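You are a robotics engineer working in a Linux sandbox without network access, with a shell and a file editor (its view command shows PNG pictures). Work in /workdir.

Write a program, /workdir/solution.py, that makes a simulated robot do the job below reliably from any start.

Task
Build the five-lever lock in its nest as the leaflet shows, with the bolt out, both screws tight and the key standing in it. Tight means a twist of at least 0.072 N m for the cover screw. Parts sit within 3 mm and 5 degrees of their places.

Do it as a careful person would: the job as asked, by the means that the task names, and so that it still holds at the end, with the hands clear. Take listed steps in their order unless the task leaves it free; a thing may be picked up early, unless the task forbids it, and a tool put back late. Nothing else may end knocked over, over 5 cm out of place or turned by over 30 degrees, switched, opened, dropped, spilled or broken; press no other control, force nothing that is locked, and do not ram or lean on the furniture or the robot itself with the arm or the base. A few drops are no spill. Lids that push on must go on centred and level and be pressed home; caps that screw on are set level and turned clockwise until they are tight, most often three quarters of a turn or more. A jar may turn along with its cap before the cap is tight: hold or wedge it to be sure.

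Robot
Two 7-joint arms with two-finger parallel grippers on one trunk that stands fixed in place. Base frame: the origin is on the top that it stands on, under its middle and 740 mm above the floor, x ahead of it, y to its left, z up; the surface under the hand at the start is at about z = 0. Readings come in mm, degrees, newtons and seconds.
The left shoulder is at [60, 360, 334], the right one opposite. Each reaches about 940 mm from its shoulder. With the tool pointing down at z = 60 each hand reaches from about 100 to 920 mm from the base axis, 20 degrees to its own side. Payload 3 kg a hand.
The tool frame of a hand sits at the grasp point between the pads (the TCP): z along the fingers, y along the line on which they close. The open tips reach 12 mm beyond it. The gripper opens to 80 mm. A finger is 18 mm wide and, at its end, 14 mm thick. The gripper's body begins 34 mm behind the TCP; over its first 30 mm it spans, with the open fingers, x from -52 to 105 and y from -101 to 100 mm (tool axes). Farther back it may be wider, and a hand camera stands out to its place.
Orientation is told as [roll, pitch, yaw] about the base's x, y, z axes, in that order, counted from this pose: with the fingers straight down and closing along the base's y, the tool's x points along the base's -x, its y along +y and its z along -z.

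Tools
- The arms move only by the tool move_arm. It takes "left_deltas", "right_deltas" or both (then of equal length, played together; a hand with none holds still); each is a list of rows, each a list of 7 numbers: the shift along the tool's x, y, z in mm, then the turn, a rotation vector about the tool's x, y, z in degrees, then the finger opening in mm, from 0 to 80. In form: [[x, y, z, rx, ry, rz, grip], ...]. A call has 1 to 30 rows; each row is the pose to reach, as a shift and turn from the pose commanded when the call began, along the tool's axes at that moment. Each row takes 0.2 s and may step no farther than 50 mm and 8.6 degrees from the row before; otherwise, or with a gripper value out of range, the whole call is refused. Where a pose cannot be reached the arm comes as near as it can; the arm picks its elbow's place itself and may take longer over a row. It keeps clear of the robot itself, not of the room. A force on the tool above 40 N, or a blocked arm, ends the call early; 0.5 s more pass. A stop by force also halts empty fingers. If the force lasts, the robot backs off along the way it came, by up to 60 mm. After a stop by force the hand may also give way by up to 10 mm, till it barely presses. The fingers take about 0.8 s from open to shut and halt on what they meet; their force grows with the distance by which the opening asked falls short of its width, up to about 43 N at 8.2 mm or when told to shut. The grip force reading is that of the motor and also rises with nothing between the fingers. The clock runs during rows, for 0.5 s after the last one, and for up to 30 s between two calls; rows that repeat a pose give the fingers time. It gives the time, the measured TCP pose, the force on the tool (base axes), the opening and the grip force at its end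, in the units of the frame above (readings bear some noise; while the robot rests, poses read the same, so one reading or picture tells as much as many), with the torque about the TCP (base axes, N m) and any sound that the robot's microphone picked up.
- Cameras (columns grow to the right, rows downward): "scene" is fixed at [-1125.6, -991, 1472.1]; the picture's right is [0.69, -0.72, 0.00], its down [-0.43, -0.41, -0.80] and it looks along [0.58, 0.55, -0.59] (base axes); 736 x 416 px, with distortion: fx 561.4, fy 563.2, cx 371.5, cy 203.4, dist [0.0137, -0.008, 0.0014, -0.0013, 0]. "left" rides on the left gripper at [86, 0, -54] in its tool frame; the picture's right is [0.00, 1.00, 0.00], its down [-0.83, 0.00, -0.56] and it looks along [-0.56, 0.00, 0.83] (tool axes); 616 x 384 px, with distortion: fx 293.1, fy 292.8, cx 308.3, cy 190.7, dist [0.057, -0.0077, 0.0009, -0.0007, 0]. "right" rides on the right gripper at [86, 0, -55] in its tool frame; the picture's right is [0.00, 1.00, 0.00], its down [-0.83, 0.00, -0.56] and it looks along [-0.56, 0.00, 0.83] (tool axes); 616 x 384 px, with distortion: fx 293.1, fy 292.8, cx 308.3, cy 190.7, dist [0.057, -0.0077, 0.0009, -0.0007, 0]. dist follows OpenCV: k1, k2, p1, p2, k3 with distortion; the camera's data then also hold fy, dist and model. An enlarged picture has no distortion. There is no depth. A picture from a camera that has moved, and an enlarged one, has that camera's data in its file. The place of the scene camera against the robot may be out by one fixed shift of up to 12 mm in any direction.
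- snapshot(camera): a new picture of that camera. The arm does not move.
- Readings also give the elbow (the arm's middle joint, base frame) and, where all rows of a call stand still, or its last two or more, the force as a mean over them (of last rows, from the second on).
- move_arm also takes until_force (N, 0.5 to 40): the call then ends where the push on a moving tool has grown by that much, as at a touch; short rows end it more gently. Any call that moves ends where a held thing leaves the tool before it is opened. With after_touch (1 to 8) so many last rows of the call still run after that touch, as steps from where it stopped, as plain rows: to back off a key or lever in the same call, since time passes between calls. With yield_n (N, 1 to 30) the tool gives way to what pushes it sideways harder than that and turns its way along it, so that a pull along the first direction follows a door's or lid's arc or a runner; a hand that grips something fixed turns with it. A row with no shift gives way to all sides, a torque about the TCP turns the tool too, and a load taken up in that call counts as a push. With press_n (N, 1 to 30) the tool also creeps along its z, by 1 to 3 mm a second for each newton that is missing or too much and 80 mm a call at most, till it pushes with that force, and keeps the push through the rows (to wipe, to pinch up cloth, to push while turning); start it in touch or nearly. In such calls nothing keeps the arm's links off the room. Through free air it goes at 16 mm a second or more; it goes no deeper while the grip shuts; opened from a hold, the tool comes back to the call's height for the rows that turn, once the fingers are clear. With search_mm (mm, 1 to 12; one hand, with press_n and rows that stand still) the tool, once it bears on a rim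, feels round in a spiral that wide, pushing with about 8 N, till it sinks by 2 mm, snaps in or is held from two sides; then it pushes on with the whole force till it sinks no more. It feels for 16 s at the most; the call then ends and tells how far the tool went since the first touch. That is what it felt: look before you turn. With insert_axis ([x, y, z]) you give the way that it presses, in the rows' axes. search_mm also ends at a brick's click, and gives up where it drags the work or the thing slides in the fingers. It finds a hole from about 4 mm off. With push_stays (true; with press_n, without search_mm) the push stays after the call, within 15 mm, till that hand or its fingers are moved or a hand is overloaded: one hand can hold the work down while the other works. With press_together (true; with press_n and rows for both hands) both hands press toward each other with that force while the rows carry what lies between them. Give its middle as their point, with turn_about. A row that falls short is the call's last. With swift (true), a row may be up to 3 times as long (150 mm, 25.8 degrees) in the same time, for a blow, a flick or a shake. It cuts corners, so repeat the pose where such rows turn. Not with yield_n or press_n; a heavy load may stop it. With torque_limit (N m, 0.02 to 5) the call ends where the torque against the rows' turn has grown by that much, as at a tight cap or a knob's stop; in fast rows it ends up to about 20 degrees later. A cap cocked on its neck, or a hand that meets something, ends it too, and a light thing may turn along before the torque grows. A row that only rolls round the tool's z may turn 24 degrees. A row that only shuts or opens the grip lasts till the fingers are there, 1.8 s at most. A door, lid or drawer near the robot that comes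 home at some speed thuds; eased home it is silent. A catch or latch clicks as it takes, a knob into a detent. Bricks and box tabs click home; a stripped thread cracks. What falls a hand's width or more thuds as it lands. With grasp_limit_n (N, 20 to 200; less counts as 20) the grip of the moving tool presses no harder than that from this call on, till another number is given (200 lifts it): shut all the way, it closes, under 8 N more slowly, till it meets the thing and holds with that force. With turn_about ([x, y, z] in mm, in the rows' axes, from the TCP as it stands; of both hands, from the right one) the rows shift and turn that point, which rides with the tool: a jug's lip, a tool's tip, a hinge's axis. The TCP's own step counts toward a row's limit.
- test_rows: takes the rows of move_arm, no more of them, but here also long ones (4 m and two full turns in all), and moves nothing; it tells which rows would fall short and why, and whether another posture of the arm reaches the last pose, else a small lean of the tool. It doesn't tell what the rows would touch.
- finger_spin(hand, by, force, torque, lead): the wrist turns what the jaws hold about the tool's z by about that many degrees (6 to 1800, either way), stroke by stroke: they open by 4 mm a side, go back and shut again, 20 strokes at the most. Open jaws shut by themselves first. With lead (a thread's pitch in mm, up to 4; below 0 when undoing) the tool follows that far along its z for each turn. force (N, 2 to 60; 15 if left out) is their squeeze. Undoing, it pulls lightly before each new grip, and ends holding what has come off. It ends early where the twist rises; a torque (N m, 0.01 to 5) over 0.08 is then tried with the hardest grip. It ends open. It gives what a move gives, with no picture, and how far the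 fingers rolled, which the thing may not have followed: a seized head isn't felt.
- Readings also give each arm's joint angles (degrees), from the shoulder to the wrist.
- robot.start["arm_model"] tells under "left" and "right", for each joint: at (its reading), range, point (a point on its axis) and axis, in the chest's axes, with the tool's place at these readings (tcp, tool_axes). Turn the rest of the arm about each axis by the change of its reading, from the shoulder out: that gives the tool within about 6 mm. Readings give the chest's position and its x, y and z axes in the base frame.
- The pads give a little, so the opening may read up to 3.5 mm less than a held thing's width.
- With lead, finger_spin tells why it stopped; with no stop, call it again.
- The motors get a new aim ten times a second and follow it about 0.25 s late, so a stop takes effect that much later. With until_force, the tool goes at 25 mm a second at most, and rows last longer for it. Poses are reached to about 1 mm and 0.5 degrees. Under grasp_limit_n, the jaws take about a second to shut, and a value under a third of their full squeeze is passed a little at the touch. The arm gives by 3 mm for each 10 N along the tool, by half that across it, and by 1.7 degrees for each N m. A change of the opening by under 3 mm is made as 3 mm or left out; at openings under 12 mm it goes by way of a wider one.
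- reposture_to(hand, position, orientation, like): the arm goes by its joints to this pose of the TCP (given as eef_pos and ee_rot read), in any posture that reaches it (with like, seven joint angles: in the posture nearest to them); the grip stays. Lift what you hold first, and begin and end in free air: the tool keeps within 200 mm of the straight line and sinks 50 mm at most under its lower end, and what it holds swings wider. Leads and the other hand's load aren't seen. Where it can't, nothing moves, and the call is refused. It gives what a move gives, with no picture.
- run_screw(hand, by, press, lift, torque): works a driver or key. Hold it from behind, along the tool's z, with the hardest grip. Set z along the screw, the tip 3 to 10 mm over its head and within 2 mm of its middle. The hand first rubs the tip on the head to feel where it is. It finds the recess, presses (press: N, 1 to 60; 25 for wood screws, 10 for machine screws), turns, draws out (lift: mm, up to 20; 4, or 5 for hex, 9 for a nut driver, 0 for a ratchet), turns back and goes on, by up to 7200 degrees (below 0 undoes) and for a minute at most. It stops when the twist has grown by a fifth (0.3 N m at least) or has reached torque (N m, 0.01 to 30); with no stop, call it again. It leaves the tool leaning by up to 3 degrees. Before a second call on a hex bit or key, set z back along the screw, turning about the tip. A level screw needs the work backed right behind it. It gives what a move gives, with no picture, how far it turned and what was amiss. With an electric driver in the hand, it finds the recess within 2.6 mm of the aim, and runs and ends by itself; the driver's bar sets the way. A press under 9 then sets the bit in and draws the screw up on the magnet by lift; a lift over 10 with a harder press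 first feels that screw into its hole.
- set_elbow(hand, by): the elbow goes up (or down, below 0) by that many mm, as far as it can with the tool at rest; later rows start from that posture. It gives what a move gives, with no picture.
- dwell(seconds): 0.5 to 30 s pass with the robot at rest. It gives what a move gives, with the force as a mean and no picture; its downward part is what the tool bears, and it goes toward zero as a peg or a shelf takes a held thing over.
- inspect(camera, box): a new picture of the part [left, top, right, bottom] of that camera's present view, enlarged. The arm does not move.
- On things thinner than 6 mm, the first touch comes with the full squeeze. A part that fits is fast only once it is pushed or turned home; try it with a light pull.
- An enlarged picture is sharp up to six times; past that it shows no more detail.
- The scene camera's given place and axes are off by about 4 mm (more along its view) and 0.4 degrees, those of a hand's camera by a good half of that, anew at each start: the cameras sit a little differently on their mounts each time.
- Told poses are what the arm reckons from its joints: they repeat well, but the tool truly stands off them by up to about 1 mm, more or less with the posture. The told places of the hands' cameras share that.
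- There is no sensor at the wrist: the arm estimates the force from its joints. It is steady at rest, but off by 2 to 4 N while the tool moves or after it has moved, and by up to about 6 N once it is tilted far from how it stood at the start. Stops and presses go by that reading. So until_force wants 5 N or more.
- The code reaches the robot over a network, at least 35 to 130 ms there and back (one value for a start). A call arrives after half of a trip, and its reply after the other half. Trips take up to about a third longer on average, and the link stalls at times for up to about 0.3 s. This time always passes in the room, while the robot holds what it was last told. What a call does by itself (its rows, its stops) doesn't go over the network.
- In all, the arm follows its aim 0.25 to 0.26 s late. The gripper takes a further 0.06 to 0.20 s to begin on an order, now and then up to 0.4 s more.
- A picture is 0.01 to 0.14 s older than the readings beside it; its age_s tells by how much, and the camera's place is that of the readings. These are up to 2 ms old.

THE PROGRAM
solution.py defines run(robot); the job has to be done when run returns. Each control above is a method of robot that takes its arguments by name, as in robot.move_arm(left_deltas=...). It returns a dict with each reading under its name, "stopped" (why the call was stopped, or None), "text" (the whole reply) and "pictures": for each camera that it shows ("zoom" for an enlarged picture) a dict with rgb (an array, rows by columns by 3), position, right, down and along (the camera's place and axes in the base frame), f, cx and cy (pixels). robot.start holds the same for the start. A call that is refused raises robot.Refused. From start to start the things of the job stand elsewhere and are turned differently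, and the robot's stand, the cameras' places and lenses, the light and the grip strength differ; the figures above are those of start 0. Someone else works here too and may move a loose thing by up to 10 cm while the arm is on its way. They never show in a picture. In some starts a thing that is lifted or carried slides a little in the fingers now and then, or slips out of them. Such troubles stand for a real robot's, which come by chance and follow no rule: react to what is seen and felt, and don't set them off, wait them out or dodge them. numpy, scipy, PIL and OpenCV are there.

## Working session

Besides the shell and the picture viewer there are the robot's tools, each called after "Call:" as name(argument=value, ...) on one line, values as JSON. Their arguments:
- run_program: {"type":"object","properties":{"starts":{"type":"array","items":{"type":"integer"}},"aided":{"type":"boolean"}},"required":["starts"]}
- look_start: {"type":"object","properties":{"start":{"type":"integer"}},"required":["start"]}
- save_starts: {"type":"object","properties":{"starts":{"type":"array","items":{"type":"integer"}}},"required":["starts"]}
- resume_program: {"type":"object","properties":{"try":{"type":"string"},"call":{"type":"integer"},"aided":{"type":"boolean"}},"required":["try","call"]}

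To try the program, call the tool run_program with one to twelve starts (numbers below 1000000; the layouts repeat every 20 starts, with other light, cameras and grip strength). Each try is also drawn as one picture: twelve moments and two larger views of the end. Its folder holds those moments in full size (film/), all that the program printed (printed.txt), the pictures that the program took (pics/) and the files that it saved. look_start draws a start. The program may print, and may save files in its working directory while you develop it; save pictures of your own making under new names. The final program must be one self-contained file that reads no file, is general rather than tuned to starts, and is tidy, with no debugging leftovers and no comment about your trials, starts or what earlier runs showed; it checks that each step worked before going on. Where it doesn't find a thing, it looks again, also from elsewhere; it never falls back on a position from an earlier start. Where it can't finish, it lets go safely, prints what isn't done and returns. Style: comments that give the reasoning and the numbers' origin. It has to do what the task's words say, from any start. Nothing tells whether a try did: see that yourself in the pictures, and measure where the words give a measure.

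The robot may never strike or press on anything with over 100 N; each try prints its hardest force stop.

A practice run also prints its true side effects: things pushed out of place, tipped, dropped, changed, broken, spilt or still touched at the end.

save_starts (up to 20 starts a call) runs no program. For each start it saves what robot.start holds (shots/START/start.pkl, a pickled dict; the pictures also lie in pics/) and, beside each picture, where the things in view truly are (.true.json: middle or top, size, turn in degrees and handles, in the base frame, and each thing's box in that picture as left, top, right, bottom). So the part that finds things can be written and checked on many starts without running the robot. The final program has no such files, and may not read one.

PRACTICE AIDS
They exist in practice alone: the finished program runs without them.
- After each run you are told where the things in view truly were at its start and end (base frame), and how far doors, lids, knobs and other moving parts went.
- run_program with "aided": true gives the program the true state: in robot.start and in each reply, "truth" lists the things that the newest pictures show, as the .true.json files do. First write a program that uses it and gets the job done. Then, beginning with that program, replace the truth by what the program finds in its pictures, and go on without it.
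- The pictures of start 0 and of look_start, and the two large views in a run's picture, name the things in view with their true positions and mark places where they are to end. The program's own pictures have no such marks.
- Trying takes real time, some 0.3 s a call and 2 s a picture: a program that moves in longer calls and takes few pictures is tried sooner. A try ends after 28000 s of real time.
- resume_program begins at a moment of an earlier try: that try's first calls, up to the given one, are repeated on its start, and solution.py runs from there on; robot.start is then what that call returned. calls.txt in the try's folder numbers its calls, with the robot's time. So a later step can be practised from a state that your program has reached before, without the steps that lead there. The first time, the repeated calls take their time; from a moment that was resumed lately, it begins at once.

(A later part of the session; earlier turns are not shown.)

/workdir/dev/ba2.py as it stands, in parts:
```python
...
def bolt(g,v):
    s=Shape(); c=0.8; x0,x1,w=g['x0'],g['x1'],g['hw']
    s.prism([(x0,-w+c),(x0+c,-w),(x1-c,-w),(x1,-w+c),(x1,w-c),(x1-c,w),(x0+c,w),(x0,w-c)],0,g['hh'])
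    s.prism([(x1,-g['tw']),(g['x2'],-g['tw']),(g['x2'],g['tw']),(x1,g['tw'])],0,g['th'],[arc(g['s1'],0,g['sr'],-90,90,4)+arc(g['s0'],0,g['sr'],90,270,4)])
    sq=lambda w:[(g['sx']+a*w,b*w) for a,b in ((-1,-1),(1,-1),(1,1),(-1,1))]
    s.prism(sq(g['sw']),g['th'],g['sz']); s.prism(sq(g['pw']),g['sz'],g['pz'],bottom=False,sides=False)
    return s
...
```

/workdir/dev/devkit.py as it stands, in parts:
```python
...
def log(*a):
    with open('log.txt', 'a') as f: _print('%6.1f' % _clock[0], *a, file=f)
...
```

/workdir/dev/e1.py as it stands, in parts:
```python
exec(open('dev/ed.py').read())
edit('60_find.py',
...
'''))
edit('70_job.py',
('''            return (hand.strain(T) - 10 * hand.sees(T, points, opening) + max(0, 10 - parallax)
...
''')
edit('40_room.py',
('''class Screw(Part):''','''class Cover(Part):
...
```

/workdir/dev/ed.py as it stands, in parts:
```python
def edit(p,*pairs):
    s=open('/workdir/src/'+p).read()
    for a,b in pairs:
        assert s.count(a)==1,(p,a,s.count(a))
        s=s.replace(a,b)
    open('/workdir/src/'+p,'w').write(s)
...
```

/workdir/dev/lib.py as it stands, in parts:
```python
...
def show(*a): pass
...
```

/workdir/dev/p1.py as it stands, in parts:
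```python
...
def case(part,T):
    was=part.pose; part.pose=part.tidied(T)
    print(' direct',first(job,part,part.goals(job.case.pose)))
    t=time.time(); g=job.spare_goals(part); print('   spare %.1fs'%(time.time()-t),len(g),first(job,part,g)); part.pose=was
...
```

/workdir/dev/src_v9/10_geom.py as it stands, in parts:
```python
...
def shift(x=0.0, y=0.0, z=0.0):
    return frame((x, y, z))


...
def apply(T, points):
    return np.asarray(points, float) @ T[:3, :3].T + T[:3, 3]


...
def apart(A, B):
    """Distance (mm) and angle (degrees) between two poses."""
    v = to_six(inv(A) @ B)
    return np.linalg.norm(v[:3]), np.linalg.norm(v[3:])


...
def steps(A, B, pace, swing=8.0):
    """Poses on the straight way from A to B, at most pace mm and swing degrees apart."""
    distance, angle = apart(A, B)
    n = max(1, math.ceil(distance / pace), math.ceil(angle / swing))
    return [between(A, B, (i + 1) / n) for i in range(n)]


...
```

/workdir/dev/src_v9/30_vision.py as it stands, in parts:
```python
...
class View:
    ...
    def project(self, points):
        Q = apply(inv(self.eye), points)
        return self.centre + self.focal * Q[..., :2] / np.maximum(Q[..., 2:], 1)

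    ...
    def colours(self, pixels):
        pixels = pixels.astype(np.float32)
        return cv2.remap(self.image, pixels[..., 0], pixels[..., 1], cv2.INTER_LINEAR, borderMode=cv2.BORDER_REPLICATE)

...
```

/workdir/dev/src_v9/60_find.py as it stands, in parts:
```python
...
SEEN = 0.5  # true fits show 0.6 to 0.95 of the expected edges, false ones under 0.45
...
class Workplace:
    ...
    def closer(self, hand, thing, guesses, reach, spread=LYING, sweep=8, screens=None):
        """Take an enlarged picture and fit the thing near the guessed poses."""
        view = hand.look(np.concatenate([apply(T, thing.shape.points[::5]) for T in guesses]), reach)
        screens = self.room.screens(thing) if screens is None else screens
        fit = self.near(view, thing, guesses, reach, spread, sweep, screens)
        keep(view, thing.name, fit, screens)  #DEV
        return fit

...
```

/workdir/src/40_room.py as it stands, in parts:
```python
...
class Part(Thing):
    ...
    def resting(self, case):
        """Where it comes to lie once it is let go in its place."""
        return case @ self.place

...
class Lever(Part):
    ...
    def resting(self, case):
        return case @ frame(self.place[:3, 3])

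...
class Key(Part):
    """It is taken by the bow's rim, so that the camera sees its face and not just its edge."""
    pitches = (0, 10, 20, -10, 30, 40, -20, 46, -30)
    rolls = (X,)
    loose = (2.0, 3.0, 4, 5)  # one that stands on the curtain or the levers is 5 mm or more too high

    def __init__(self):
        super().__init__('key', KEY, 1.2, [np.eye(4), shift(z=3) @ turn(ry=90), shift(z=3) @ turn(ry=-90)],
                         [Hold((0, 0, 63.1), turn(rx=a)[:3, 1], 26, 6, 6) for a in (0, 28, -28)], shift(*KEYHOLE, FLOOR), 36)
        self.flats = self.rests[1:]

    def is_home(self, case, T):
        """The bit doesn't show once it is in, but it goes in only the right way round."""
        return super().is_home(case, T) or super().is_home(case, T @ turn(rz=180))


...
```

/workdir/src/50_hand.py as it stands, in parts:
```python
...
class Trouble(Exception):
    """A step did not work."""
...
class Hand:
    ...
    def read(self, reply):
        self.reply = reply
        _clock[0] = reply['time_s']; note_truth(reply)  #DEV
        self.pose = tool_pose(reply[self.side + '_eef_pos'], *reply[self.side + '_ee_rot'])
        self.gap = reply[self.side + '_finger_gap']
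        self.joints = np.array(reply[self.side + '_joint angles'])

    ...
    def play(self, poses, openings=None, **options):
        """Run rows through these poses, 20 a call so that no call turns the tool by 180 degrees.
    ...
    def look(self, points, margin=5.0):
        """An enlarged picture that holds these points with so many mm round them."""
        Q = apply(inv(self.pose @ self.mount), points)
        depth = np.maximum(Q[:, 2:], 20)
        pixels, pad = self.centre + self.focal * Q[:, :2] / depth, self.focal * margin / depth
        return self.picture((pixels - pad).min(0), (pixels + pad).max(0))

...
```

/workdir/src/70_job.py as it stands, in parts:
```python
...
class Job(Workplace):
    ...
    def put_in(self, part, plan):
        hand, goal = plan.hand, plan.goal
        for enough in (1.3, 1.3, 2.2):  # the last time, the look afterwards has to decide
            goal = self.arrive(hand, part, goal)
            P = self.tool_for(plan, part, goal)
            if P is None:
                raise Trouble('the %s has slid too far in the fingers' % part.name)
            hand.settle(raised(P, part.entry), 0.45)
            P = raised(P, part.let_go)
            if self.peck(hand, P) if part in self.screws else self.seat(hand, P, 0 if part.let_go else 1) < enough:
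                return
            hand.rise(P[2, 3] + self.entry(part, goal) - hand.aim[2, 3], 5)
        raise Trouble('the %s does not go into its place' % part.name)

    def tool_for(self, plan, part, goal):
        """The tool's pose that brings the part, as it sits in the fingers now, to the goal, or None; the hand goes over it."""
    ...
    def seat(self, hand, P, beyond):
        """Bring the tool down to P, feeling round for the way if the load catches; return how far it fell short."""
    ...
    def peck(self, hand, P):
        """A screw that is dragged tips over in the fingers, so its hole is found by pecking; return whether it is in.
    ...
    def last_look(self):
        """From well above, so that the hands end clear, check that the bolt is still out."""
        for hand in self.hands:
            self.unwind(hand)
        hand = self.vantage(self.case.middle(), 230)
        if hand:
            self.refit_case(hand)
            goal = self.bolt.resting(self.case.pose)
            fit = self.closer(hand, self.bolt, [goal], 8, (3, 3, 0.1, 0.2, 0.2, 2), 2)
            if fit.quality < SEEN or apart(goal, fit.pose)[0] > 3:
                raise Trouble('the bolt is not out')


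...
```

View /workdir/dev/m2.png

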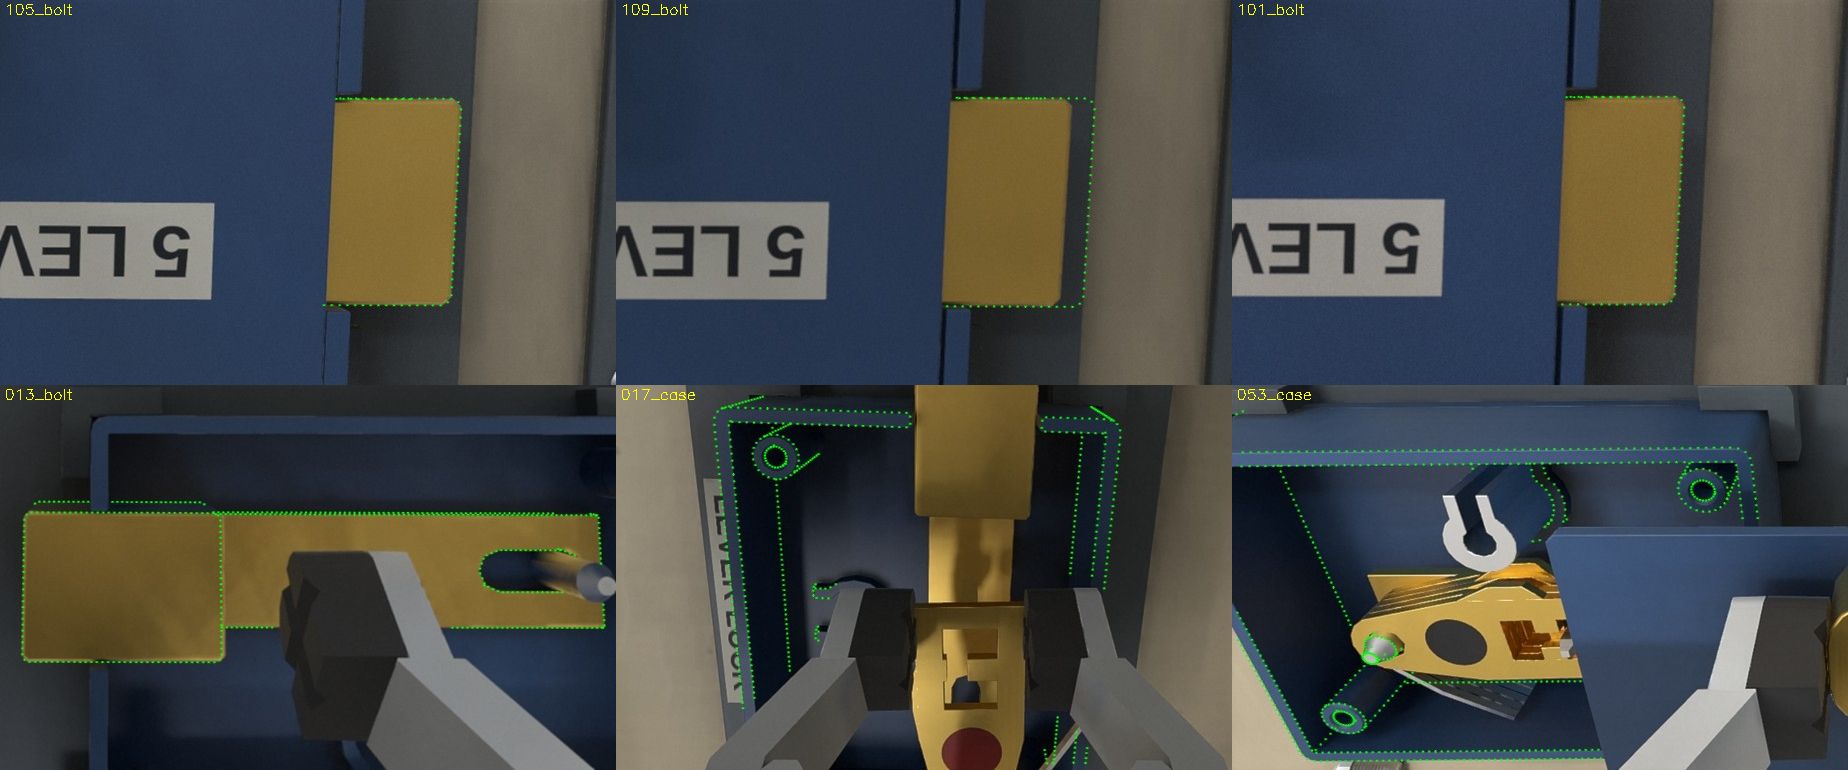

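```bash
cd /workdir; cat src/10_geom.py src/30_vision.py
```

```text
import collections
import contextlib
import copy
import dataclasses
import functools
import heapq
import itertools
import math

import cv2
import numpy as np
from scipy.ndimage import gaussian_filter1d
from scipy.spatial.transform import Rotation


# ----------------------------------------------------------------------------------------------
# Poses: 4 x 4 matrices in mm; angles in degrees
# ----------------------------------------------------------------------------------------------

def frame(place=(0, 0, 0), axes=None):
    T = np.eye(4)
    T[:3, 3] = place
    if axes is not None:
        T[:3, :3] = axes
    return T


def shift(x=0.0, y=0.0, z=0.0):
    return frame((x, y, z))


def turn(rx=0.0, ry=0.0, rz=0.0):
    return frame(axes=Rotation.from_rotvec([rx, ry, rz], degrees=True).as_matrix())


def inv(T):
    return frame(-T[:3, :3].T @ T[:3, 3], T[:3, :3].T)


def apply(T, points):
    return np.asarray(points, float) @ T[:3, :3].T + T[:3, 3]


def to_six(T):
    return np.r_[T[:3, 3], Rotation.from_matrix(T[:3, :3]).as_rotvec(degrees=True)]


def from_six(v):
    return shift(*v[:3]) @ turn(*v[3:])


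def apart(A, B):
    """Distance (mm) and angle (degrees) between two poses."""
    v = to_six(inv(A) @ B)
    return np.linalg.norm(v[:3]), np.linalg.norm(v[3:])


def between(A, B, share):
    return A @ from_six(share * to_six(inv(A) @ B))


def raised(T, dz):
    return shift(z=dz) @ T


def heading(T):
    return math.degrees(math.atan2(T[1, 0], T[0, 0]))


def lean(T):
    """Angle between a frame's z and the vertical."""
    return math.degrees(math.acos(np.clip(T[2, 2], -1, 1)))


def steps(A, B, pace, swing=8.0):
    """Poses on the straight way from A to B, at most pace mm and swing degrees apart."""
    distance, angle = apart(A, B)
    n = max(1, math.ceil(distance / pace), math.ceil(angle / swing))
    return [between(A, B, (i + 1) / n) for i in range(n)]


X, Y, Z = np.eye(3)
DOWN = turn(ry=180)  # the tool with its fingers straight down, closing along y


def tool_pose(place, roll=0.0, pitch=0.0, yaw=0.0):
    return frame(place) @ turn(rz=yaw) @ turn(ry=pitch) @ turn(rx=roll) @ DOWN


# ----------------------------------------------------------------------------------------------
# Seeing: fit an edge model to pictures
# ----------------------------------------------------------------------------------------------

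def told_camera(picture):
    axes = np.array([picture['right'], picture['down'], picture['along']], float).T
    return frame(picture['position'], Rotation.from_matrix(axes).as_matrix())


class View:
    """An undistorted picture, the pose of its camera (eye), and the hand that took it."""

    def __init__(self, picture, eye, hand, tool):
        self.rgb = picture['rgb']
        self.image = cv2.GaussianBlur(self.rgb.astype(np.float32), (0, 0), 0.6)
        self.eye, self.hand, self.tool = eye, hand, tool
        self.screens = [(jaws_shape(hand.gap), tool)]  # (shape, pose) of what blocks the sight
        self.gap = hand.gap  #DEV
        self.focal, self.centre = picture['f'], np.array([picture['cx'], picture['cy']], float)
        self.size = np.array(self.rgb.shape[1::-1])

    def project(self, points):
        Q = apply(inv(self.eye), points)
        return self.centre + self.focal * Q[..., :2] / np.maximum(Q[..., 2:], 1)

    def inside(self, pixels, margin=3):
        return (pixels > margin).all(-1) & (pixels < self.size - 1 - margin).all(-1)

    def colours(self, pixels):
        pixels = pixels.astype(np.float32)
        return cv2.remap(self.image, pixels[..., 0], pixels[..., 1], cv2.INTER_LINEAR, borderMode=cv2.BORDER_REPLICATE)

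    def scale(self, points):
        """Pixels per mm at these points."""
        return self.focal / np.linalg.norm(points - self.eye[:3, 3], axis=-1)

    def screened(self, points, screens=()):
        hidden = np.zeros(len(points), bool)
        for shape, T in [*self.screens, *screens]:
            back = inv(T)
            P, eye = apply(back, points), apply(back, self.eye[:3, 3])
            middle, radius = shape.ball
            ray = (P - eye) / np.linalg.norm(P - eye, axis=1)[:, None]
            near = np.linalg.norm(np.cross(ray, middle - eye), axis=1) < radius
            if near.any():
                hidden[near] |= shape.hides(P[near], eye, -0.05)
        return hidden

    def unexplained(self, screens=(), margin=0.0):
        """A mask of the picture without the screens and so many mm round them."""
        mask = np.ones(self.size[::-1], np.uint8)
        for shape, T in [*self.screens, *screens]:
            width = int(np.clip(margin * self.scale(T[:3, 3]), 2, 12))
            for solid in shape.solids:
                if not solid.plain and apply(inv(self.eye) @ T, solid.corners)[:, 2].min() > 20:
                    hull = cv2.convexHull(self.project(apply(T, solid.corners)).astype(np.int32))
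                    cv2.fillPoly(mask, [hull], 0)
                    cv2.polylines(mask, [hull], True, 0, 2 * width)
            for pixel in self.project(apply(T, shape.points[shape.showing(apply(inv(T), self.eye[:3, 3]))])).astype(int).tolist():
                cv2.circle(mask, pixel, width, 0, -1)
        return mask

    def between_edges(self, screens):
        """A mask of the picture without the edges that the screens show, so that what lies on them is left."""
        mask = self.unexplained()
        for shape, T in screens:
            k = self.visible(shape, T, [screen for screen in screens if screen[1] is not T])
            ends = [self.project(apply(T, shape.points[k] + a * shape.step * shape.along[k])) for a in (-0.5, 0.5)]
            px = self.scale(T[:3, 3])
            cv2.polylines(mask, np.stack(ends, 1).astype(np.int32), False, 0, math.ceil(2 * px))
            for P in shape.fixings:
                cv2.circle(mask, self.project(apply(T, P)).astype(int).tolist(), round(6 * px), 0, -1)
        return mask

    def visible(self, shape, T, screens=()):
        """Indices of the edge points that should show."""
        k = shape.showing(apply(inv(T), self.eye[:3, 3]))
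        k = k[self.inside(self.project(apply(T, shape.points[k])))]
        return k[~self.screened(apply(T, shape.points[k]), screens)]

    def tangents(self, shape, T, k):
        pixels = self.project(apply(T, shape.points[k]))
        step = self.project(apply(T, shape.points[k] + 0.1 * shape.along[k])) - pixels
        return pixels, step / np.linalg.norm(step, axis=1)[:, None]

    def edges(self, shape, T, k, reach):
        """The best picture edge within reach mm across each point: its pixel, normal and a weight of 0 to 1."""
        pixels, tangent = self.tangents(shape, T, k)
        normal = np.c_[-tangent[:, 1], tangent[:, 0]]
        scale = np.median(self.scale(apply(T, shape.points[k])))
        r = max(reach * scale, 1.5)
        s = np.arange(-int(r + 5), int(r + 5) + 1)
        across = pixels[:, None] + s[None, :, None] * normal[:, None]
        spread = 0.3 * min(shape.step * scale, 10)
        profile = np.mean([self.colours(across + a * spread * tangent[:, None]) for a in (-1, -0.5, 0, 0.5, 1)], 0)
        slope = np.linalg.norm(gaussian_filter1d(profile, 0.9, axis=1, order=1), axis=2)
        peak = (slope > np.roll(slope, 1, 1)) & (slope >= np.roll(slope, -1, 1)) & (np.abs(s) <= r)
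        # Near edges count for more, and strong ones only a little more, so that highlights don't win.
        j = (peak * np.minimum(slope, 3 + 0.25 * slope) * np.exp(-(s / r) ** 2)).argmax(1)
        i = np.arange(len(k))
        a, b, c = slope[i, j - 1], slope[i, j], slope[i, (j + 1) % len(s)]
        offset = s[j] + np.clip(0.5 * (a - c) / np.minimum(a - 2 * b + c, -1e-6), -0.5, 0.5)
        grain = max(0.5, 1.5 * np.percentile(slope, 30))
        weight = peak[i, j] * np.clip((b - grain) / (2 * grain), 0, 1)
        return pixels + offset[:, None] * normal, normal, weight

    def agreement(self, shape, T, screens=()):
        """The share of the expected edges that are there, with the right direction."""
        k = self.visible(shape, T, screens)
        if len(k) < 5:
            return 0.0
        pixels, tangent = self.tangents(shape, T, k)
        found, normal, weight = self.edges(shape, T, k, 0.35)
        across, along = (np.linalg.norm(self.colours((found + step)[None]) - self.colours((found - step)[None]), axis=2)[0]
                         for step in (normal, tangent))
        # A pose that is mostly out of sight must not pass on a few edges.
        expected = max(len(k), 0.4 * len(shape.showing(apply(inv(T), self.eye[:3, 3]))))
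        return (weight * (across > 1.5 * along)).sum() / expected


class Fit:
    """A pose found in pictures; its quality is the share of the expected edges that were there."""

    def __init__(self, pose, views, shape, screens=()):
        self.pose, self.views = pose, views
        self.quality = np.mean([view.agreement(shape, pose, screens) for view in views])
        # Hidden edges count against a fit here, or one that is sunk into a screen would win.
        self.merit = self.quality + np.mean([view.agreement(shape, pose) for view in views])
        self.shape = shape  #DEV


def best(fits):
    return max(fits, key=lambda fit: fit.merit, default=None)


def refine(views, shape, guess, spread, reaches=(2.0, 1.2, 0.8, 0.5, 0.35, 0.3), screens=(), about=None):
    """Move the guess till the shape's edges lie on those of the pictures.

    spread tells how far it is likely to be off (mm and degrees), along and about the axes of the
    frame `about`; by default those of the base, at the shape's origin.
    """
    about = frame(guess[:3, 3]) if about is None else about
    rest = inv(about) @ guess
    prior = np.diag(1 / np.square(np.asarray(spread, float)))
    x = np.zeros(6)
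    for reach in reaches:
        T = about @ from_six(x) @ rest
        nudged = [about @ from_six(x + 0.01 * e) @ rest for e in np.eye(6)]
        H, g = prior.copy(), -prior @ x
        for view in views:
            k = view.visible(shape, T, screens)
            if len(k) < 5:
                continue
            found, normal, weight = view.edges(shape, T, k, reach)
            scale = view.scale(apply(T, shape.points[k]))
            misses = [((view.project(apply(U, shape.points[k])) - found) * normal).sum(1) / scale for U in [T] + nudged]
            J = (np.array(misses[1:]) - misses[0]).T / 0.01
            # Neighbouring points share their errors, so each counts as good to 0.3 mm only.
            weight = weight / (1 + (misses[0] / (0.5 * reach)) ** 2) ** 2 / 0.3 ** 2
            H += J.T @ (weight[:, None] * J)
            g -= J.T @ (weight * misses[0])
        x += np.linalg.solve(H, g)
    return Fit(about @ from_six(x) @ rest, views, shape, screens)


def scan(view, shape, guesses, reach, cell, keep=4, mask=None, plane=np.eye(4)):
    """Slide each guessed pose up to reach mm along the plane's x and y; return the best (score, pose).

    The picture is redrawn on a few planes at the heights of the shape's edges, where sliding the
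    thing just shifts its edges.  The score compares edge directions only, so it depends on neither
    light nor colour.
    """
    eye = apply(inv(plane), view.eye[:3, 3])
    centre = apply(inv(plane) @ guesses[0], shape.ball[0])
    spacing = 1.5 * cell * abs(eye[2] - centre[2]) / reach  # keeps the parallax under a cell
    templates = []
    for T in guesses:
        k = shape.showing(apply(inv(T), view.eye[:3, 3]), 160)
        U = inv(plane) @ T
        ray, along = apply(U, shape.points[k]) - eye, shape.along[k] @ U[:3, :3].T
        layer = np.round((eye[2] + ray[:, 2] - centre[2]) / spacing).astype(int)
        ray /= ray[:, 2:]
        spot = eye + ray * (centre[2] + layer * spacing - eye[2])[:, None]
        along = along - ray * along[:, 2:]
        doubled = np.exp(2j * np.arctan2(along[:, 1], along[:, 0]))
        direction = np.round(np.angle(doubled) / np.pi * 6).astype(int) % 12
        crosswise = (doubled * doubled.sum().conj()).real < 0
        templates.append(np.c_[crosswise, layer, direction, np.round((spot - centre)[:, :2] / cell).astype(int)])
    r, pad = math.ceil(reach / cell), int(np.abs(np.concatenate(templates)[:, 3:]).max())
    zoom = min(1.0, 1.3 / (cell * view.scale(apply(plane, centre))))
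    image, mask = (cv2.resize(a, None, fx=zoom, fy=zoom, interpolation=cv2.INTER_AREA)
                   for a in (view.image, np.float32(view.unexplained() if mask is None else mask)))
    square = np.array(box(-1, 1, -1, 1), np.float32) * (r + pad)

    @functools.lru_cache(maxsize=None)
    def field(layer):
        pixels = view.project(apply(plane, centre + np.c_[square * cell, [layer * spacing] * 4]))
        warp = cv2.getPerspectiveTransform(square + (r + pad), ((pixels + 0.5) * zoom - 0.5).astype(np.float32))
        flat, seen = (cv2.warpPerspective(a, warp, (2 * (r + pad) + 1,) * 2, flags=cv2.INTER_LINEAR | cv2.WARP_INVERSE_MAP)
                      for a in (image, mask))
        gx, gy = cv2.Sobel(flat, -1, 1, 0, scale=1 / 8), cv2.Sobel(flat, -1, 0, 1, scale=1 / 8)
        xx, yy, xy = (cv2.transform(a * b, np.ones((1, 3))) for a, b in ((gx, gx), (gy, gy), (gx, gy)))
        norm = xx + yy + 12 + 4 * np.median((xx + yy)[::4, ::4])
        return [cv2.GaussianBlur(cv2.erode(seen, None) * a / norm, (0, 0), 0.8) for a in (yy - xx, -2 * xy)]

    @functools.lru_cache(maxsize=None)
    def response(layer, direction):
        a = direction * np.pi / 6
        return cv2.addWeighted(field(layer)[0], 100 * np.cos(a), field(layer)[1], 100 * np.sin(a), 0, dtype=cv2.CV_16S)

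    peaks = []
    for T, template in zip(guesses, templates):
        sums = np.zeros((2, 2 * r + 1, 2 * r + 1), np.int16)
        for group, layer, direction, u, v in (template + (0, 0, 0, pad, pad)).tolist():
            sums[group] += response(layer, direction)[v:v + 2 * r + 1, u:u + 2 * r + 1]
        # Lengthwise and crosswise edges both have to be there, or any long line would score well.
        score = cv2.multiply(np.maximum(sums[0], 0), sums[1], dtype=cv2.CV_32F)
        full = 100 ** 2 * (np.bincount(template[:, 0], minlength=2) + 2).prod()
        for _ in range(min(keep, math.ceil(reach / shape.ball[1]))):
            _, top, _, (u, v) = cv2.minMaxLoc(score)
            peaks.append((math.sqrt(max(top, 0) / full), plane @ shift((u - r) * cell, (v - r) * cell) @ inv(plane) @ T))
            cv2.circle(score, (u, v), int(shape.ball[1] / cell), 0, -1)
    return distinct(peaks, shape, 4 * cell, keep)


def distinct(peaks, shape, within, keep):
    """The best of these (score, pose), without those whose points all lie near a better one's."""
    probes, kept, seen = shape.points[::len(shape.points) // 12], [], []
    for score, T in sorted(peaks, key=lambda peak: -peak[0]):
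        P = apply(T, probes)
        if len(kept) < keep and all(np.linalg.norm(P - Q, axis=1).max() > within for Q in seen):
            kept.append((score, T))
            seen.append(P)
    return kept


def spun(shape, T, cell, sweep=180):
    """The pose T, turned about the vertical in steps that move no point by more than 2.5 cells."""
    middle, radius = shape.ball
    n = math.ceil(math.radians(sweep) * radius / (2.5 * cell))
    about = frame(apply(T, middle))
    return [about @ turn(rz=a) @ inv(about) @ T for a in np.linspace(-sweep, sweep, 2 * n + 1)[sweep == 180:]]


def hue_match(view, shape, T, reach=0.0):
    """Slide a pose by up to reach mm till it covers a patch whose hue differs from the ground; return (score, pose).

    This is for bright steel: its rim mirrors the bench, and its shadow has sharper edges than it has itself.
    """
    eye, middle, cell = view.eye[:3, 3], apply(T, shape.ball[0]), 0.35
    sight = (middle - eye) / np.linalg.norm(middle - eye)
    across = np.linalg.svd(sight[None])[2][1:]
    n, r = round((shape.ball[1] + 2) / cell), round(reach / cell)
    grid = middle + cell * np.dstack(np.mgrid[-n - r:n + r + 1, -n - r:n + r + 1]) @ across
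    hue = np.log(cv2.GaussianBlur(view.colours(view.project(grid)), (0, 0), 0.7) + 6)
    hue -= hue.mean(2, keepdims=True)
    inner = np.s_[r:r + 2 * n + 1, r:r + 2 * n + 1]
    behind = apply(inv(T), eye + 1.5 * (grid[inner].reshape(-1, 3) - eye))
    body = np.uint8(shape.hides(behind, apply(inv(T), eye), -0.1)).reshape(2 * n + 1, -1)
    inside, outside = (cell * cv2.distanceTransform(mask, cv2.DIST_L2, 3) for mask in (body, 1 - body))
    core, halo = inside > 1, (outside > 0) & (outside < 2)
    ground = np.median(hue[inner][halo], 0)
    contrast = np.linalg.norm(hue[inner][core] - ground, axis=1)
    grey = np.median(hue[inner][core][contrast >= np.median(contrast)], 0)
    alike = np.exp(-(np.linalg.norm(hue - grey, axis=2) / max(0.6 * np.linalg.norm(grey - ground), 0.07)) ** 4)
    scores = cv2.matchTemplate(np.float32(alike), np.float32(core / core.sum() - halo / halo.sum()), cv2.TM_CCORR)
    _, score, _, (v, u) = cv2.minMaxLoc(scores)
    ray = middle + cell * np.array([u - r, v - r]) @ across - eye
    return score, shift(*(eye + ray * (middle - eye)[2] / ray[2] - middle)) @ T


def spots(view, screens, z=4.0, keep=12):
    """Places at height z where something small and unexplained shows: (strength, place), best first."""
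    mask = view.unexplained(screens, 3.0)
    gx, gy = (cv2.Sobel(view.image.mean(2), -1, *order, scale=1 / 8) for order in ((1, 0), (0, 1)))
    weight = mask / (gx * gx + gy * gy + 25)
    px = view.focal / (view.eye[2, 3] - z)
    xx, yy, xy = (cv2.GaussianBlur(a * weight, (0, 0), 4 * px) for a in (gx * gx, gy * gy, gx * gy))
    strength = (xx + yy) / 2 - np.hypot((xx - yy) / 2, xy)  # great only where edges run in all directions
    found = []
    for _ in range(keep):
        _, top, _, pixel = cv2.minMaxLoc(strength)
        ray = view.eye[:3, :3] @ np.r_[(pixel - view.centre) / view.focal, 1]
        found.append((top, view.eye[:3, 3] + ray * (z - view.eye[2, 3]) / ray[2]))
        cv2.circle(strength, pixel, int(18 * px), 0, -1)
    return found
```

```bash
cd /workdir; cat src/20_shapes.py
```

```text
# ----------------------------------------------------------------------------------------------
# Edge models.  All sizes were measured in enlarged hand-camera pictures, to about 0.1 mm.
# ----------------------------------------------------------------------------------------------

def arc(cx, cy, r, start=0, end=360, n=24):
    a = np.radians(np.linspace(start, end, n + 1))
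    if end - start == 360:
        a = a[:-1]
    return list(zip(cx + r * np.cos(a), cy + r * np.sin(a)))


def box(x0, x1, y0, y1, r=0.0, n=1):
    if not r:
        return [(x1, y1), (x0, y1), (x0, y0), (x1, y0)]
    return (arc(x1 - r, y1 - r, r, 0, 90, n) + arc(x0 + r, y1 - r, r, 90, 180, n)
            + arc(x0 + r, y0 + r, r, 180, 270, n) + arc(x1 - r, y0 + r, r, 270, 360, n))


def keyhole(cx, cy, r, half, length):
    """A circle with a slot toward -y; the outline starts and ends at the slot's far end."""
    a = math.degrees(math.asin(half / r))
    return [(cx + half, cy - length)] + arc(cx, cy, r, a - 90, 270 - a, 14) + [(cx - half, cy - length)]


class Solid:
    """An outline with holes, drawn out from z0 to z1 of its own frame."""

    def __init__(self, outline, holes, z0, z1, pose):
        self.back = inv(pose)
        self.corners = apply(pose, [(x, y, z) for x, y in outline for z in (z0, z1)])
        self.plain = False  # whether its top is bare, so that small things show on it
        self.lo = np.r_[np.min(outline, 0) - 1, z0]
        self.hi = np.r_[np.max(outline, 0) + 1, z1]
        self.cells = min(10, 1200 / (self.hi - self.lo)[:2].max())  # map cells per mm
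        mask = np.zeros(self.cell(self.hi)[::-1] + 2, np.uint8)
        for points, value in [(outline, 1)] + [(hole, 0) for hole in holes]:
            cv2.fillPoly(mask, [self.cell(np.array(points))], value)
        inside, outside = (cv2.distanceTransform(m, cv2.DIST_L2, 3) for m in (mask, 1 - mask))
        self.depth = (inside - mask - outside) / self.cells  # mm inside the outline

    def cell(self, P):
        return np.round((P[..., :2] - self.lo[:2]) * self.cells).astype(np.int32)

    def distance(self, points):
        """How far each point is from this; below 0 inside."""
        P = apply(self.back, points)
        nearest = np.clip(P, self.lo, self.hi)
        depth = self.depth[tuple(self.cell(nearest).T[::-1])]
        inside = np.minimum(depth, np.minimum(P[:, 2] - self.lo[2], self.hi[2] - P[:, 2]))
        return np.where(inside > 0, -inside, np.sqrt(((P - nearest) ** 2).sum(1) + np.minimum(depth, 0) ** 2))

    def hides(self, points, eye, inset):
        """Whether the sight line from each point to the eye runs deeper than inset through this."""
        P = apply(self.back, points)
        ray = apply(self.back, eye) - P
        length = np.linalg.norm(ray, axis=1)
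        ray /= length[:, None]
        ray[np.abs(ray) < 1e-6] = 1e-6
        ta, tb = (self.lo + [0, 0, inset] - P) / ray, (self.hi - [0, 0, inset] - P) / ray
        t0 = np.maximum(np.minimum(ta, tb).max(1), 0.3)
        t1 = np.minimum(np.maximum(ta, tb).min(1), length)
        hidden = t1 > t0
        if hidden.any():
            t = t0[hidden, None] + (t1 - t0)[hidden, None] * np.linspace(0, 1, 40)
            cell = self.cell(P[hidden, None, :2] + t[..., None] * ray[hidden, None, :2])
            hidden[hidden] = (self.depth[cell[..., 1], cell[..., 0]] > inset).any(1)
        return hidden


class Shape:
    """Points along the edges of a thing, about step mm apart, and the solids that it is made of."""

    def __init__(self, step):
        self.step = step
        self.points, self.along = np.zeros((0, 3)), np.zeros((0, 3))
        self.faces = np.zeros((0, 2, 3))  # set on round surfaces, which show an edge only in outline
        self.solids, self.fixings = [], []
        self.pose = np.eye(4)  # frame in which the next pieces are given

    def line(self, a, b, faces=((0, 0, 0), (0, 0, 0))):
        a, b = apply(self.pose, [a, b])
        length = np.linalg.norm(b - a)
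        if length > 0.05:
            n = max(1, round(length / self.step))
            self.points = np.r_[self.points, a + (np.arange(n)[:, None] + 0.5) / n * (b - a)]
            self.along = np.r_[self.along, [(b - a) / length] * n]
            self.faces = np.r_[self.faces, [np.array(faces) @ self.pose[:3, :3].T] * n]

    def loop(self, outline, z, closed=True):
        for a, b in zip(outline, outline[1:] + outline[:1] * closed):
            self.line((*a, z), (*b, z))

    def solid(self, outline, z0, z1, holes=()):
        self.solids.append(Solid(outline, holes, z0, z1, self.pose))

    def fix(self, places, z):
        """The heads of the screws that hold it to the bench."""
        for x, y in places:
            self.solid(arc(x, y, 4.5), z, z + 3)
            self.fixings.append((x, y, z))

    def prism(self, outline, z0, z1, holes=(), foot=True, plain=False):
        self.solid(outline, z0, z1, holes)
        self.solids[-1].plain = plain
        for points in (outline, *holes):
            self.loop(points, z1)
            if foot:
                self.loop(points, z0)
            side = np.roll(points, -1, 0) - np.array(points)
            normals = np.c_[side[:, 1], -side[:, 0], 0 * side[:, 0]] / np.linalg.norm(side, axis=1)[:, None]
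            for p, before, after in zip(points, np.roll(normals, 1, 0), normals):
                smooth = before @ after > 0.6
                self.line((*p, z0), (*p, z1), (before * smooth, after * smooth))

    def lathe(self, profile, rings, n=24):
        """A turned body from (radius, z) pairs; rings lists the pairs that show as circles."""
        for (r0, z0), (r1, z1) in zip(profile, profile[1:]):
            self.solid(arc(0, 0, min(r0, r1)), z0, z1)
            for a in np.arange(n) * 2 * np.pi / n:
                faces = [((z1 - z0) * np.cos(b), (z1 - z0) * np.sin(b), r0 - r1) for b in (a - np.pi / n, a + np.pi / n)]
                self.line((r0 * np.cos(a), r0 * np.sin(a), z0), (r1 * np.cos(a), r1 * np.sin(a), z1), faces)
        for i in rings:
            self.loop(arc(0, 0, profile[i][0], n=n), profile[i][1])

    def ball(self):
        """Middle and radius of a ball round the whole."""
        points = np.concatenate([self.points] + [solid.corners for solid in self.solids])
        middle = (points.min(0) + points.max(0)) / 2
        return middle, np.linalg.norm(points - middle, axis=1).max()

    def distance(self, points):
        return np.min([solid.distance(points) for solid in self.solids], 0)

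    def hides(self, points, eye, inset):
        hidden = np.zeros(len(points), bool)
        for solid in self.solids:
            hidden |= solid.hides(points, eye, inset)
        return hidden

    def showing(self, eye, most=10000):
        """Indices of edge points that an eye at this place sees, thinned out to about so many."""
        sight = eye - self.points
        sight /= np.linalg.norm(sight, axis=1)[:, None]
        in_outline = np.einsum('nij,nj->ni', self.faces, sight).prod(1) <= 0
        end_on = np.abs((self.along * sight).sum(1)) > 0.97
        k = np.flatnonzero(in_outline & ~end_on)
        k = k[::1 + len(k) // most]
        return k[~self.hides(self.points[k], eye, 0.15)]


# The case's frame: origin on the bench under its middle, x from the bolt's opening toward the
# pivot, y away from the keyhole.
FLOOR, RIM, BOSS_TOP = 11.0, 32.4, 30.0
PIVOT = (34.0, 12.0)
KEYHOLE = (1.0, -19.0)
BOSSES = ((47.0, 31.0), (-47.0, -31.0))
ROOM_CORNER = shift(-600, 450) @ turn(rz=90)  # the nest is screwed to a bench that stands in a corner


def case_shape():
    s = Shape(1.5)
    outer = box(-58, 58, -42, 42, 3, 3)
    inner = [(-58, 25.6), (-55, 25.6), (-55, 39), (55, 39), (55, -39), (-55, -39), (-55, -1.6), (-58, -1.6)]
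    s.solid(outer, 0, FLOOR)
    s.prism(outer[:8] + inner + outer[8:], FLOOR, RIM, foot=False)
    s.loop(inner, FLOOR, closed=False)
    for x, y in BOSSES:
        s.prism(arc(x, y, 5), FLOOR, BOSS_TOP - 0.5, [arc(x, y, 2.35)], foot=False)
    s.prism(arc(*PIVOT, 3.5), FLOOR, 26.5, foot=False)
    s.prism(arc(*PIVOT, 1.65), 26.5, 29.75, foot=False)
    s.prism(keyhole(*KEYHOLE, 10.65, 7.95, 11) + keyhole(*KEYHOLE, 8.05, 5.1, 11)[::-1], FLOOR, 13.9, foot=False)
    return s


def corners(x, y):
    return list(itertools.product((-x, x), (-y, y)))


def nest_shape():
    """In the case's frame."""
    s = Shape(3.0)
    s.prism(box(-80, 80, -62.2, 62.2), 0, 8, foot=False)
    for sx, sy in corners(1, 1):
        corner = ((45, 42.3), (58.3, 42.3), (58.3, 30), (64.3, 30), (64.3, 48.3), (45, 48.3))
        s.solid([(sx * x, sy * y) for x, y in corner], 8, 16)
    s.fix(corners(73, 55), 8)
    return s


def rack_shape():
    s = Shape(3.0)
    s.prism(box(-155, 155, -42, 42), 0, 4, foot=False)
    for y in (-10.2, 19.9):
        s.prism(box(-140, 140, y - 3, y + 3), 4, 12, foot=False)
    s.fix(corners(148, 35), 4)
    return s


def block_shape():
    s = Shape(1.5)
    s.prism(box(-57, 57, -18.5, 18.5), 0, 3.5, foot=False)
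    s.prism(box(-42, 42, -18.5, 18.5), 3.5, 27, foot=False)
    for x in (-4, -30):
        s.loop(arc(x, 2, 2.5, n=8), 27)
    s.fix(corners(50.5, 11.7), 3.5)
    return s


def leaflet_shape():
    """An A3 sheet that leans back toward +x on a folded foot."""
    s = Shape(6.0)
    sheet = [(-96, -210, 0), (-96, 210, 0), (47, 210, 265), (47, -210, 265)]
    for a, b in zip(sheet, sheet[1:] + sheet[:1]):
        s.line(a, b)
    s.pose = turn(rx=90)
    s.solid([(-96, 0), (47, 265), (96, 0)], -210, 210)
    return s


def carton_shape():
    s = Shape(4.0)
    s.prism(box(-80, 80, -60, 60), 0, 90)
    return s


def post_shape(*stages):
    """A stack of cylinders, each given as (radius, top)."""
    s = Shape(30.0)
    for radius, top in stages:
        s.prism(arc(0, 0, radius), 0, top, foot=False)
    return s


def bolt_head_shape():
    s = Shape(1.0)
    s.prism(box(-57, -21.7, -13, 13, 0.8), 0, 18, plain=True)
    return s


def bolt_shape():
    s = bolt_head_shape()
    slot = arc(49.3, 0, 4.1, -90, 90, 4) + arc(36.4, 0, 4.1, 90, 270, 4)
    s.prism(box(-21.7, 56.9, -11, 11), 0, 2.9, [slot], plain=True)
    s.prism(box(2.2, 6.2, -2, 2), 2.9, 15.2)  # the stump
    s.solid(box(3, 5.4, -1.2, 1.2), 15.2, 17.9)
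    s.loop(box(3.2, 5.2, -1, 1), 17.9)
    return s


def lever_shape(belly, gate):
    """Origin in the pivot hole.  The five differ in the belly's depth and the gate's place."""
    s = Shape(0.9)
    outline = ([(-54, 12), (-54, -12), (-40, -12), (-35.8, -12 - belly), (-27.8, -12 - belly), (-20.3, -12)]
               + arc(0, 0, 8, -72, 72, 6) + [(-20.1, 12)])
    window = [(-48.6, 5.9), (-48.6, -5.9), (-41.3, -5.9), (-41.3, gate - 2.25), (-35.6, gate - 2.25), (-35.6, -5.9),
              (-28.4, -5.9), (-28.4, 5.9), (-35.6, 5.9), (-35.6, gate + 2.25), (-41.3, gate + 2.25), (-41.3, 5.9)]
    s.prism(outline, 0, 2, [window, arc(0, 0, 4.15, n=8)], foot=False)
    s.loop(arc(*DOT, 7), 2)
    for side in (-1, 1):  # the spring
        s.loop([(x + 0.38 * side, y + 0.5 * side) for x, y in ((1.1, 7.6), (-8.2, 16.1), (-22.6, 25.1))], 1.7, False)
    return s


def curtain_shape():
    s = Shape(0.6)
    s.prism(keyhole(0, 0, 7.5, 4.6, 11.4) + keyhole(0, 0, 3.4, 2.1, 11.4)[::-1], 0, 18.5)
    return s


def cover_shape(s):
    """Add the cover to the shape s."""
    x, y = KEYHOLE
    s.prism(box(-54.55, 54.55, -38.6, 38.6, 1.5), 0, 2.4, [arc(*b, 3.0, n=8) for b in BOSSES], plain=True)
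    s.prism(arc(x, y, 8.4, 0, 180, 8) + arc(x, y - 8.1, 8.4, 180, 360, 8), 2.4, 14.3, [keyhole(x, y, 3.42, 2.05, 11.7)])
    s.prism(box(-40.2, 4.0, 11.95, 24.1), 2.3, 2.4, foot=False)  # the label
    return s


def shut_case_shape():
    s = case_shape()
    s.pose = shift(z=BOSS_TOP)
    return cover_shape(s)


def screw_shape(shank=True):
    """An M5 x 12 pan head screw; origin under the head, z from the tip toward the head."""
    s = Shape(0.5)
    if shank:
        s.lathe([(1.75, -12), (2.45, -10.8), (2.45, 0)], [0])
    s.lathe([(4.6, 0), (4.6, 3.0), (3.4, 4.2)], [0, 1, 2])
    return s


def key_shape():
    """Origin at the tip, z up the shaft, the bit toward -y as in the keyhole."""
    s = Shape(0.7)
    s.lathe([(1.9, 0), (2.9, 1.5), (2.9, 52.3)], [0, 1])
    s.pose = turn(ry=-90)  # from here on, x runs up the shaft
    cuts = [(3.9 + 2.32 * (i + end), -depth) for i, depth in enumerate((9.7, 7.3, 8.9, 10.5, 8.1)) for end in (0, 1)]
    s.prism([(3.9, -2), *cuts, (15.5, -2)], -1.3, 1.3)
    s.prism(arc(63.1, 0, 13), -2, 2, [arc(65.1, 0, 6.5)])
    return s


def driver_shape():
    """Origin at the tip, z toward the handle's end."""
    s = Shape(1.5)
    s.lathe([(0.8, 0), (2.85, 4.2), (3.0, 15.8), (3.05, 100)], [2])
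    s.lathe([(6, 100), (10.6, 103), (12.3, 106), (13.1, 110), (12.1, 121), (12.4, 126.3), (14.2, 136), (15.9, 148),
             (16.2, 189), (15.9, 196), (15.0, 199), (12.8, 202), (7, 205)], [5, 8])
    return s


@functools.lru_cache(maxsize=None)
def jaws_shape(gap):
    """Both fingers in the tool's frame: the pads' sharp edges, and the whole as a screen."""
    s = Shape(0.5)
    for side in (-1, 1):
        s.pose = shift(y=side * gap / 2)
        for a, b in (((8.96, 9.47, -4.7), (8.87, 9.53, 8.4)), ((8.82, 14.47, -4.8), (8.62, 14.45, 8.3)),
                     ((8.95, 8.8, -5.70), (8.75, 1.0, -5.57)), ((-8.75, 0.9, -5.58), (-8.82, 7.9, -5.74)),
                     ((6.91, 1.0, 10.97), (7.02, 8.9, 11.10))):
            s.line(np.multiply(a, (1, side, 1)), np.multiply(b, (1, side, 1)))
        s.pose = s.pose @ frame(axes=[[0, 0, 1], [1, 0, 0], [0, 1, 0]])
        outline = [(-0.4, 12), (15, 12), (15, -5), (40, -36), (22, -36), (8, -6.2), (-0.4, -6.2)]
        s.solid([(side * y, z) for y, z in outline], -9.5, 9.5)
    return s


DOT = (-16.4, 0.0)
CASE, NEST, RACK, BLOCK = case_shape(), nest_shape(), rack_shape(), block_shape()
LEAFLET, CARTON = leaflet_shape(), carton_shape()
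ARM_FOOT, MAST = post_shape((106, 15), (92, 30), (82, 140), (65, 400)), post_shape((46, 40), (22, 300))
BOLT, BOLT_HEAD, CURTAIN = bolt_shape(), bolt_head_shape(), curtain_shape()
COVER, SHUT_CASE = cover_shape(Shape(1.0)), shut_case_shape()
SCREW, HEAD, KEY, DRIVER = screw_shape(), screw_shape(shank=False), key_shape(), driver_shape()
# In the leaflet's order, steps 3 to 7, lowest first.
CUTS = {'red': (1.15, -2.9), 'green': (4.7, 3.05), 'white': (2.35, -1.45), 'blue': (0.0, 1.55), 'black': (3.55, 0.05)}
LEVERS = {colour: lever_shape(*cut) for colour, cut in CUTS.items()}
```

```bash
cd /workdir; cp -r src dev/src_v10; cat dev/ed.py; python3 - <<'EOF'
exec(open('dev/ed.py').read())
edit('40_room.py',
("""    loose = (2.0, 3.0, 4, 5)  # one that stands on the curtain or the levers is 5 mm or more too high
""","""    slack = 18  # with the jaws aslant, the lower one has to rise past the bow's widest part
    loose = (2.0, 3.0, 4, 4)  # one that stands on the curtain or the levers is 5 mm or more too high
"""))
edit('70_job.py',
("""            if self.peck(hand, P) if part in self.screws else self.seat(hand, P, 0 if part.let_go else 1) < enough:
                return
""","""            if self.peck(hand, P) if part in self.screws else self.seat(hand, P, 0 if part.let_go else 1) < enough:
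                if part is self.bolt:  # all the way out, till the end of its slot meets the pivot
                    hand.play(steps(hand.aim, shift(*(0.5 * Z - 2 * goal[:3, 0])) @ hand.aim, 0.5), until_force=6)
                    show(hand, '  drawn')  #DEV
                return
"""),
("""            goal = self.bolt.resting(self.case.pose)
            fit = self.closer(hand, self.bolt, [goal], 8, (3, 3, 0.1, 0.2, 0.2, 2), 2)
            if fit.quality < SEEN or apart(goal, fit.pose)[0] > 3:
                raise Trouble('the bolt is not out')
""","""            # Two rows of points, 3 mm to either side of where its end belongs; only the inner one is on brass.
            rows = apply(self.bolt.resting(self.case.pose), [[(x, y, 18) for y in range(-9, 10)] for x in (-54, -60)])
            view = hand.look(np.concatenate(rows), 20)
            red, _, blue = np.log(np.median(view.colours(view.project(rows)), 1) + 5).T
            inner, outer = red - blue
            log('  bolt end %.2f %.2f' % (inner, outer))  #DEV
            if inner < outer + 0.4:
                raise Trouble('the bolt is not out')
"""))
EOF
grep -n "#DEV" src/*.py | grep -v -E "^\S+\s+(log|show|keep|keep_all|keep_image|keep_round)\(" | cut -c1-170; awk 'length>120 && !/#DEV/' src/*.py | wc -l; grep -v "#DEV" -h src/*.py | wc -l
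```

```text
def edit(p,*pairs):
    s=open('/workdir/src/'+p).read()
    for a,b in pairs:
        assert s.count(a)==1,(p,a,s.count(a))
        s=s.replace(a,b)
    open('/workdir/src/'+p,'w').write(s)
def cut(p,a,b,new):
    """replace from a up to (not including) b"""
    s=open('/workdir/src/'+p).read()
    assert s.count(a)==1,(p,a,s.count(a))
    i=s.index(a); j=s.index(b,i+1) if b else len(s)
    open('/workdir/src/'+p,'w').write(s[:i]+new+s[j:])
src/30_vision.py:18:        self.gap = hand.gap  #DEV
src/30_vision.py:129:        self.shape = shape  #DEV
src/40_room.py:171:            fit.edge, fit.hue = fit.quality, hue  #DEV
src/50_hand.py:79:        _clock[0] = reply['time_s']; note_truth(reply)  #DEV
src/50_hand.py:84:    def robot_time(self): return _clock[0]  #DEV
src/50_hand.py:149:        if 'every row is in reach' not in text: log('   test', self.side, text[:230].replace('\n', ' '))  #DEV
src/50_hand.py:173:            if self.reply['stopped'] or off > 3 or angle > 1.5: show(self, '   !')  #DEV
src/50_hand.py:255:        note_truth(reply)  #DEV
src/60_find.py:81:            q = hand.joints  #DEV
src/60_find.py:84:        elif cost > 1.5: log('   awkward', hand.side, '%.1f' % cost, hand.joints.round())  #DEV
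src/60_find.py:106:            if abs(track[-1] - hand.joints).max() > 12: log('   foretold', track[-1].round(), hand.joints.round())  #DEV
src/60_find.py:118:                q = hand.joints  #DEV
src/60_find.py:286:        for view in earlier: keep_all(view, 'case first', [(shape, fit.pose, (0, 255, 0), screens)], screens)  #DEV
src/60_find.py:336:                if fits: log('  survey', thing.name, to_six(fits[0].pose), 'merit %.2f q %.2f' % (fits[0].merit, fits[0].quality))  #DEV
src/60_find.py:373:        for view in (left, right): keep_all(view, 'panorama', self.room.screens())  #DEV
src/70_job.py:452:        practice_drop(self, part, plan)  #DEV
src/70_job.py:620:            if skipped(part) and task != 'check': self.todo.pop(0); continue  #DEV
src/70_job.py:622:            checkpoint(self, part.name)  #DEV
src/70_job.py:623:            if practice(self, part, task): continue  #DEV
52
2416
```

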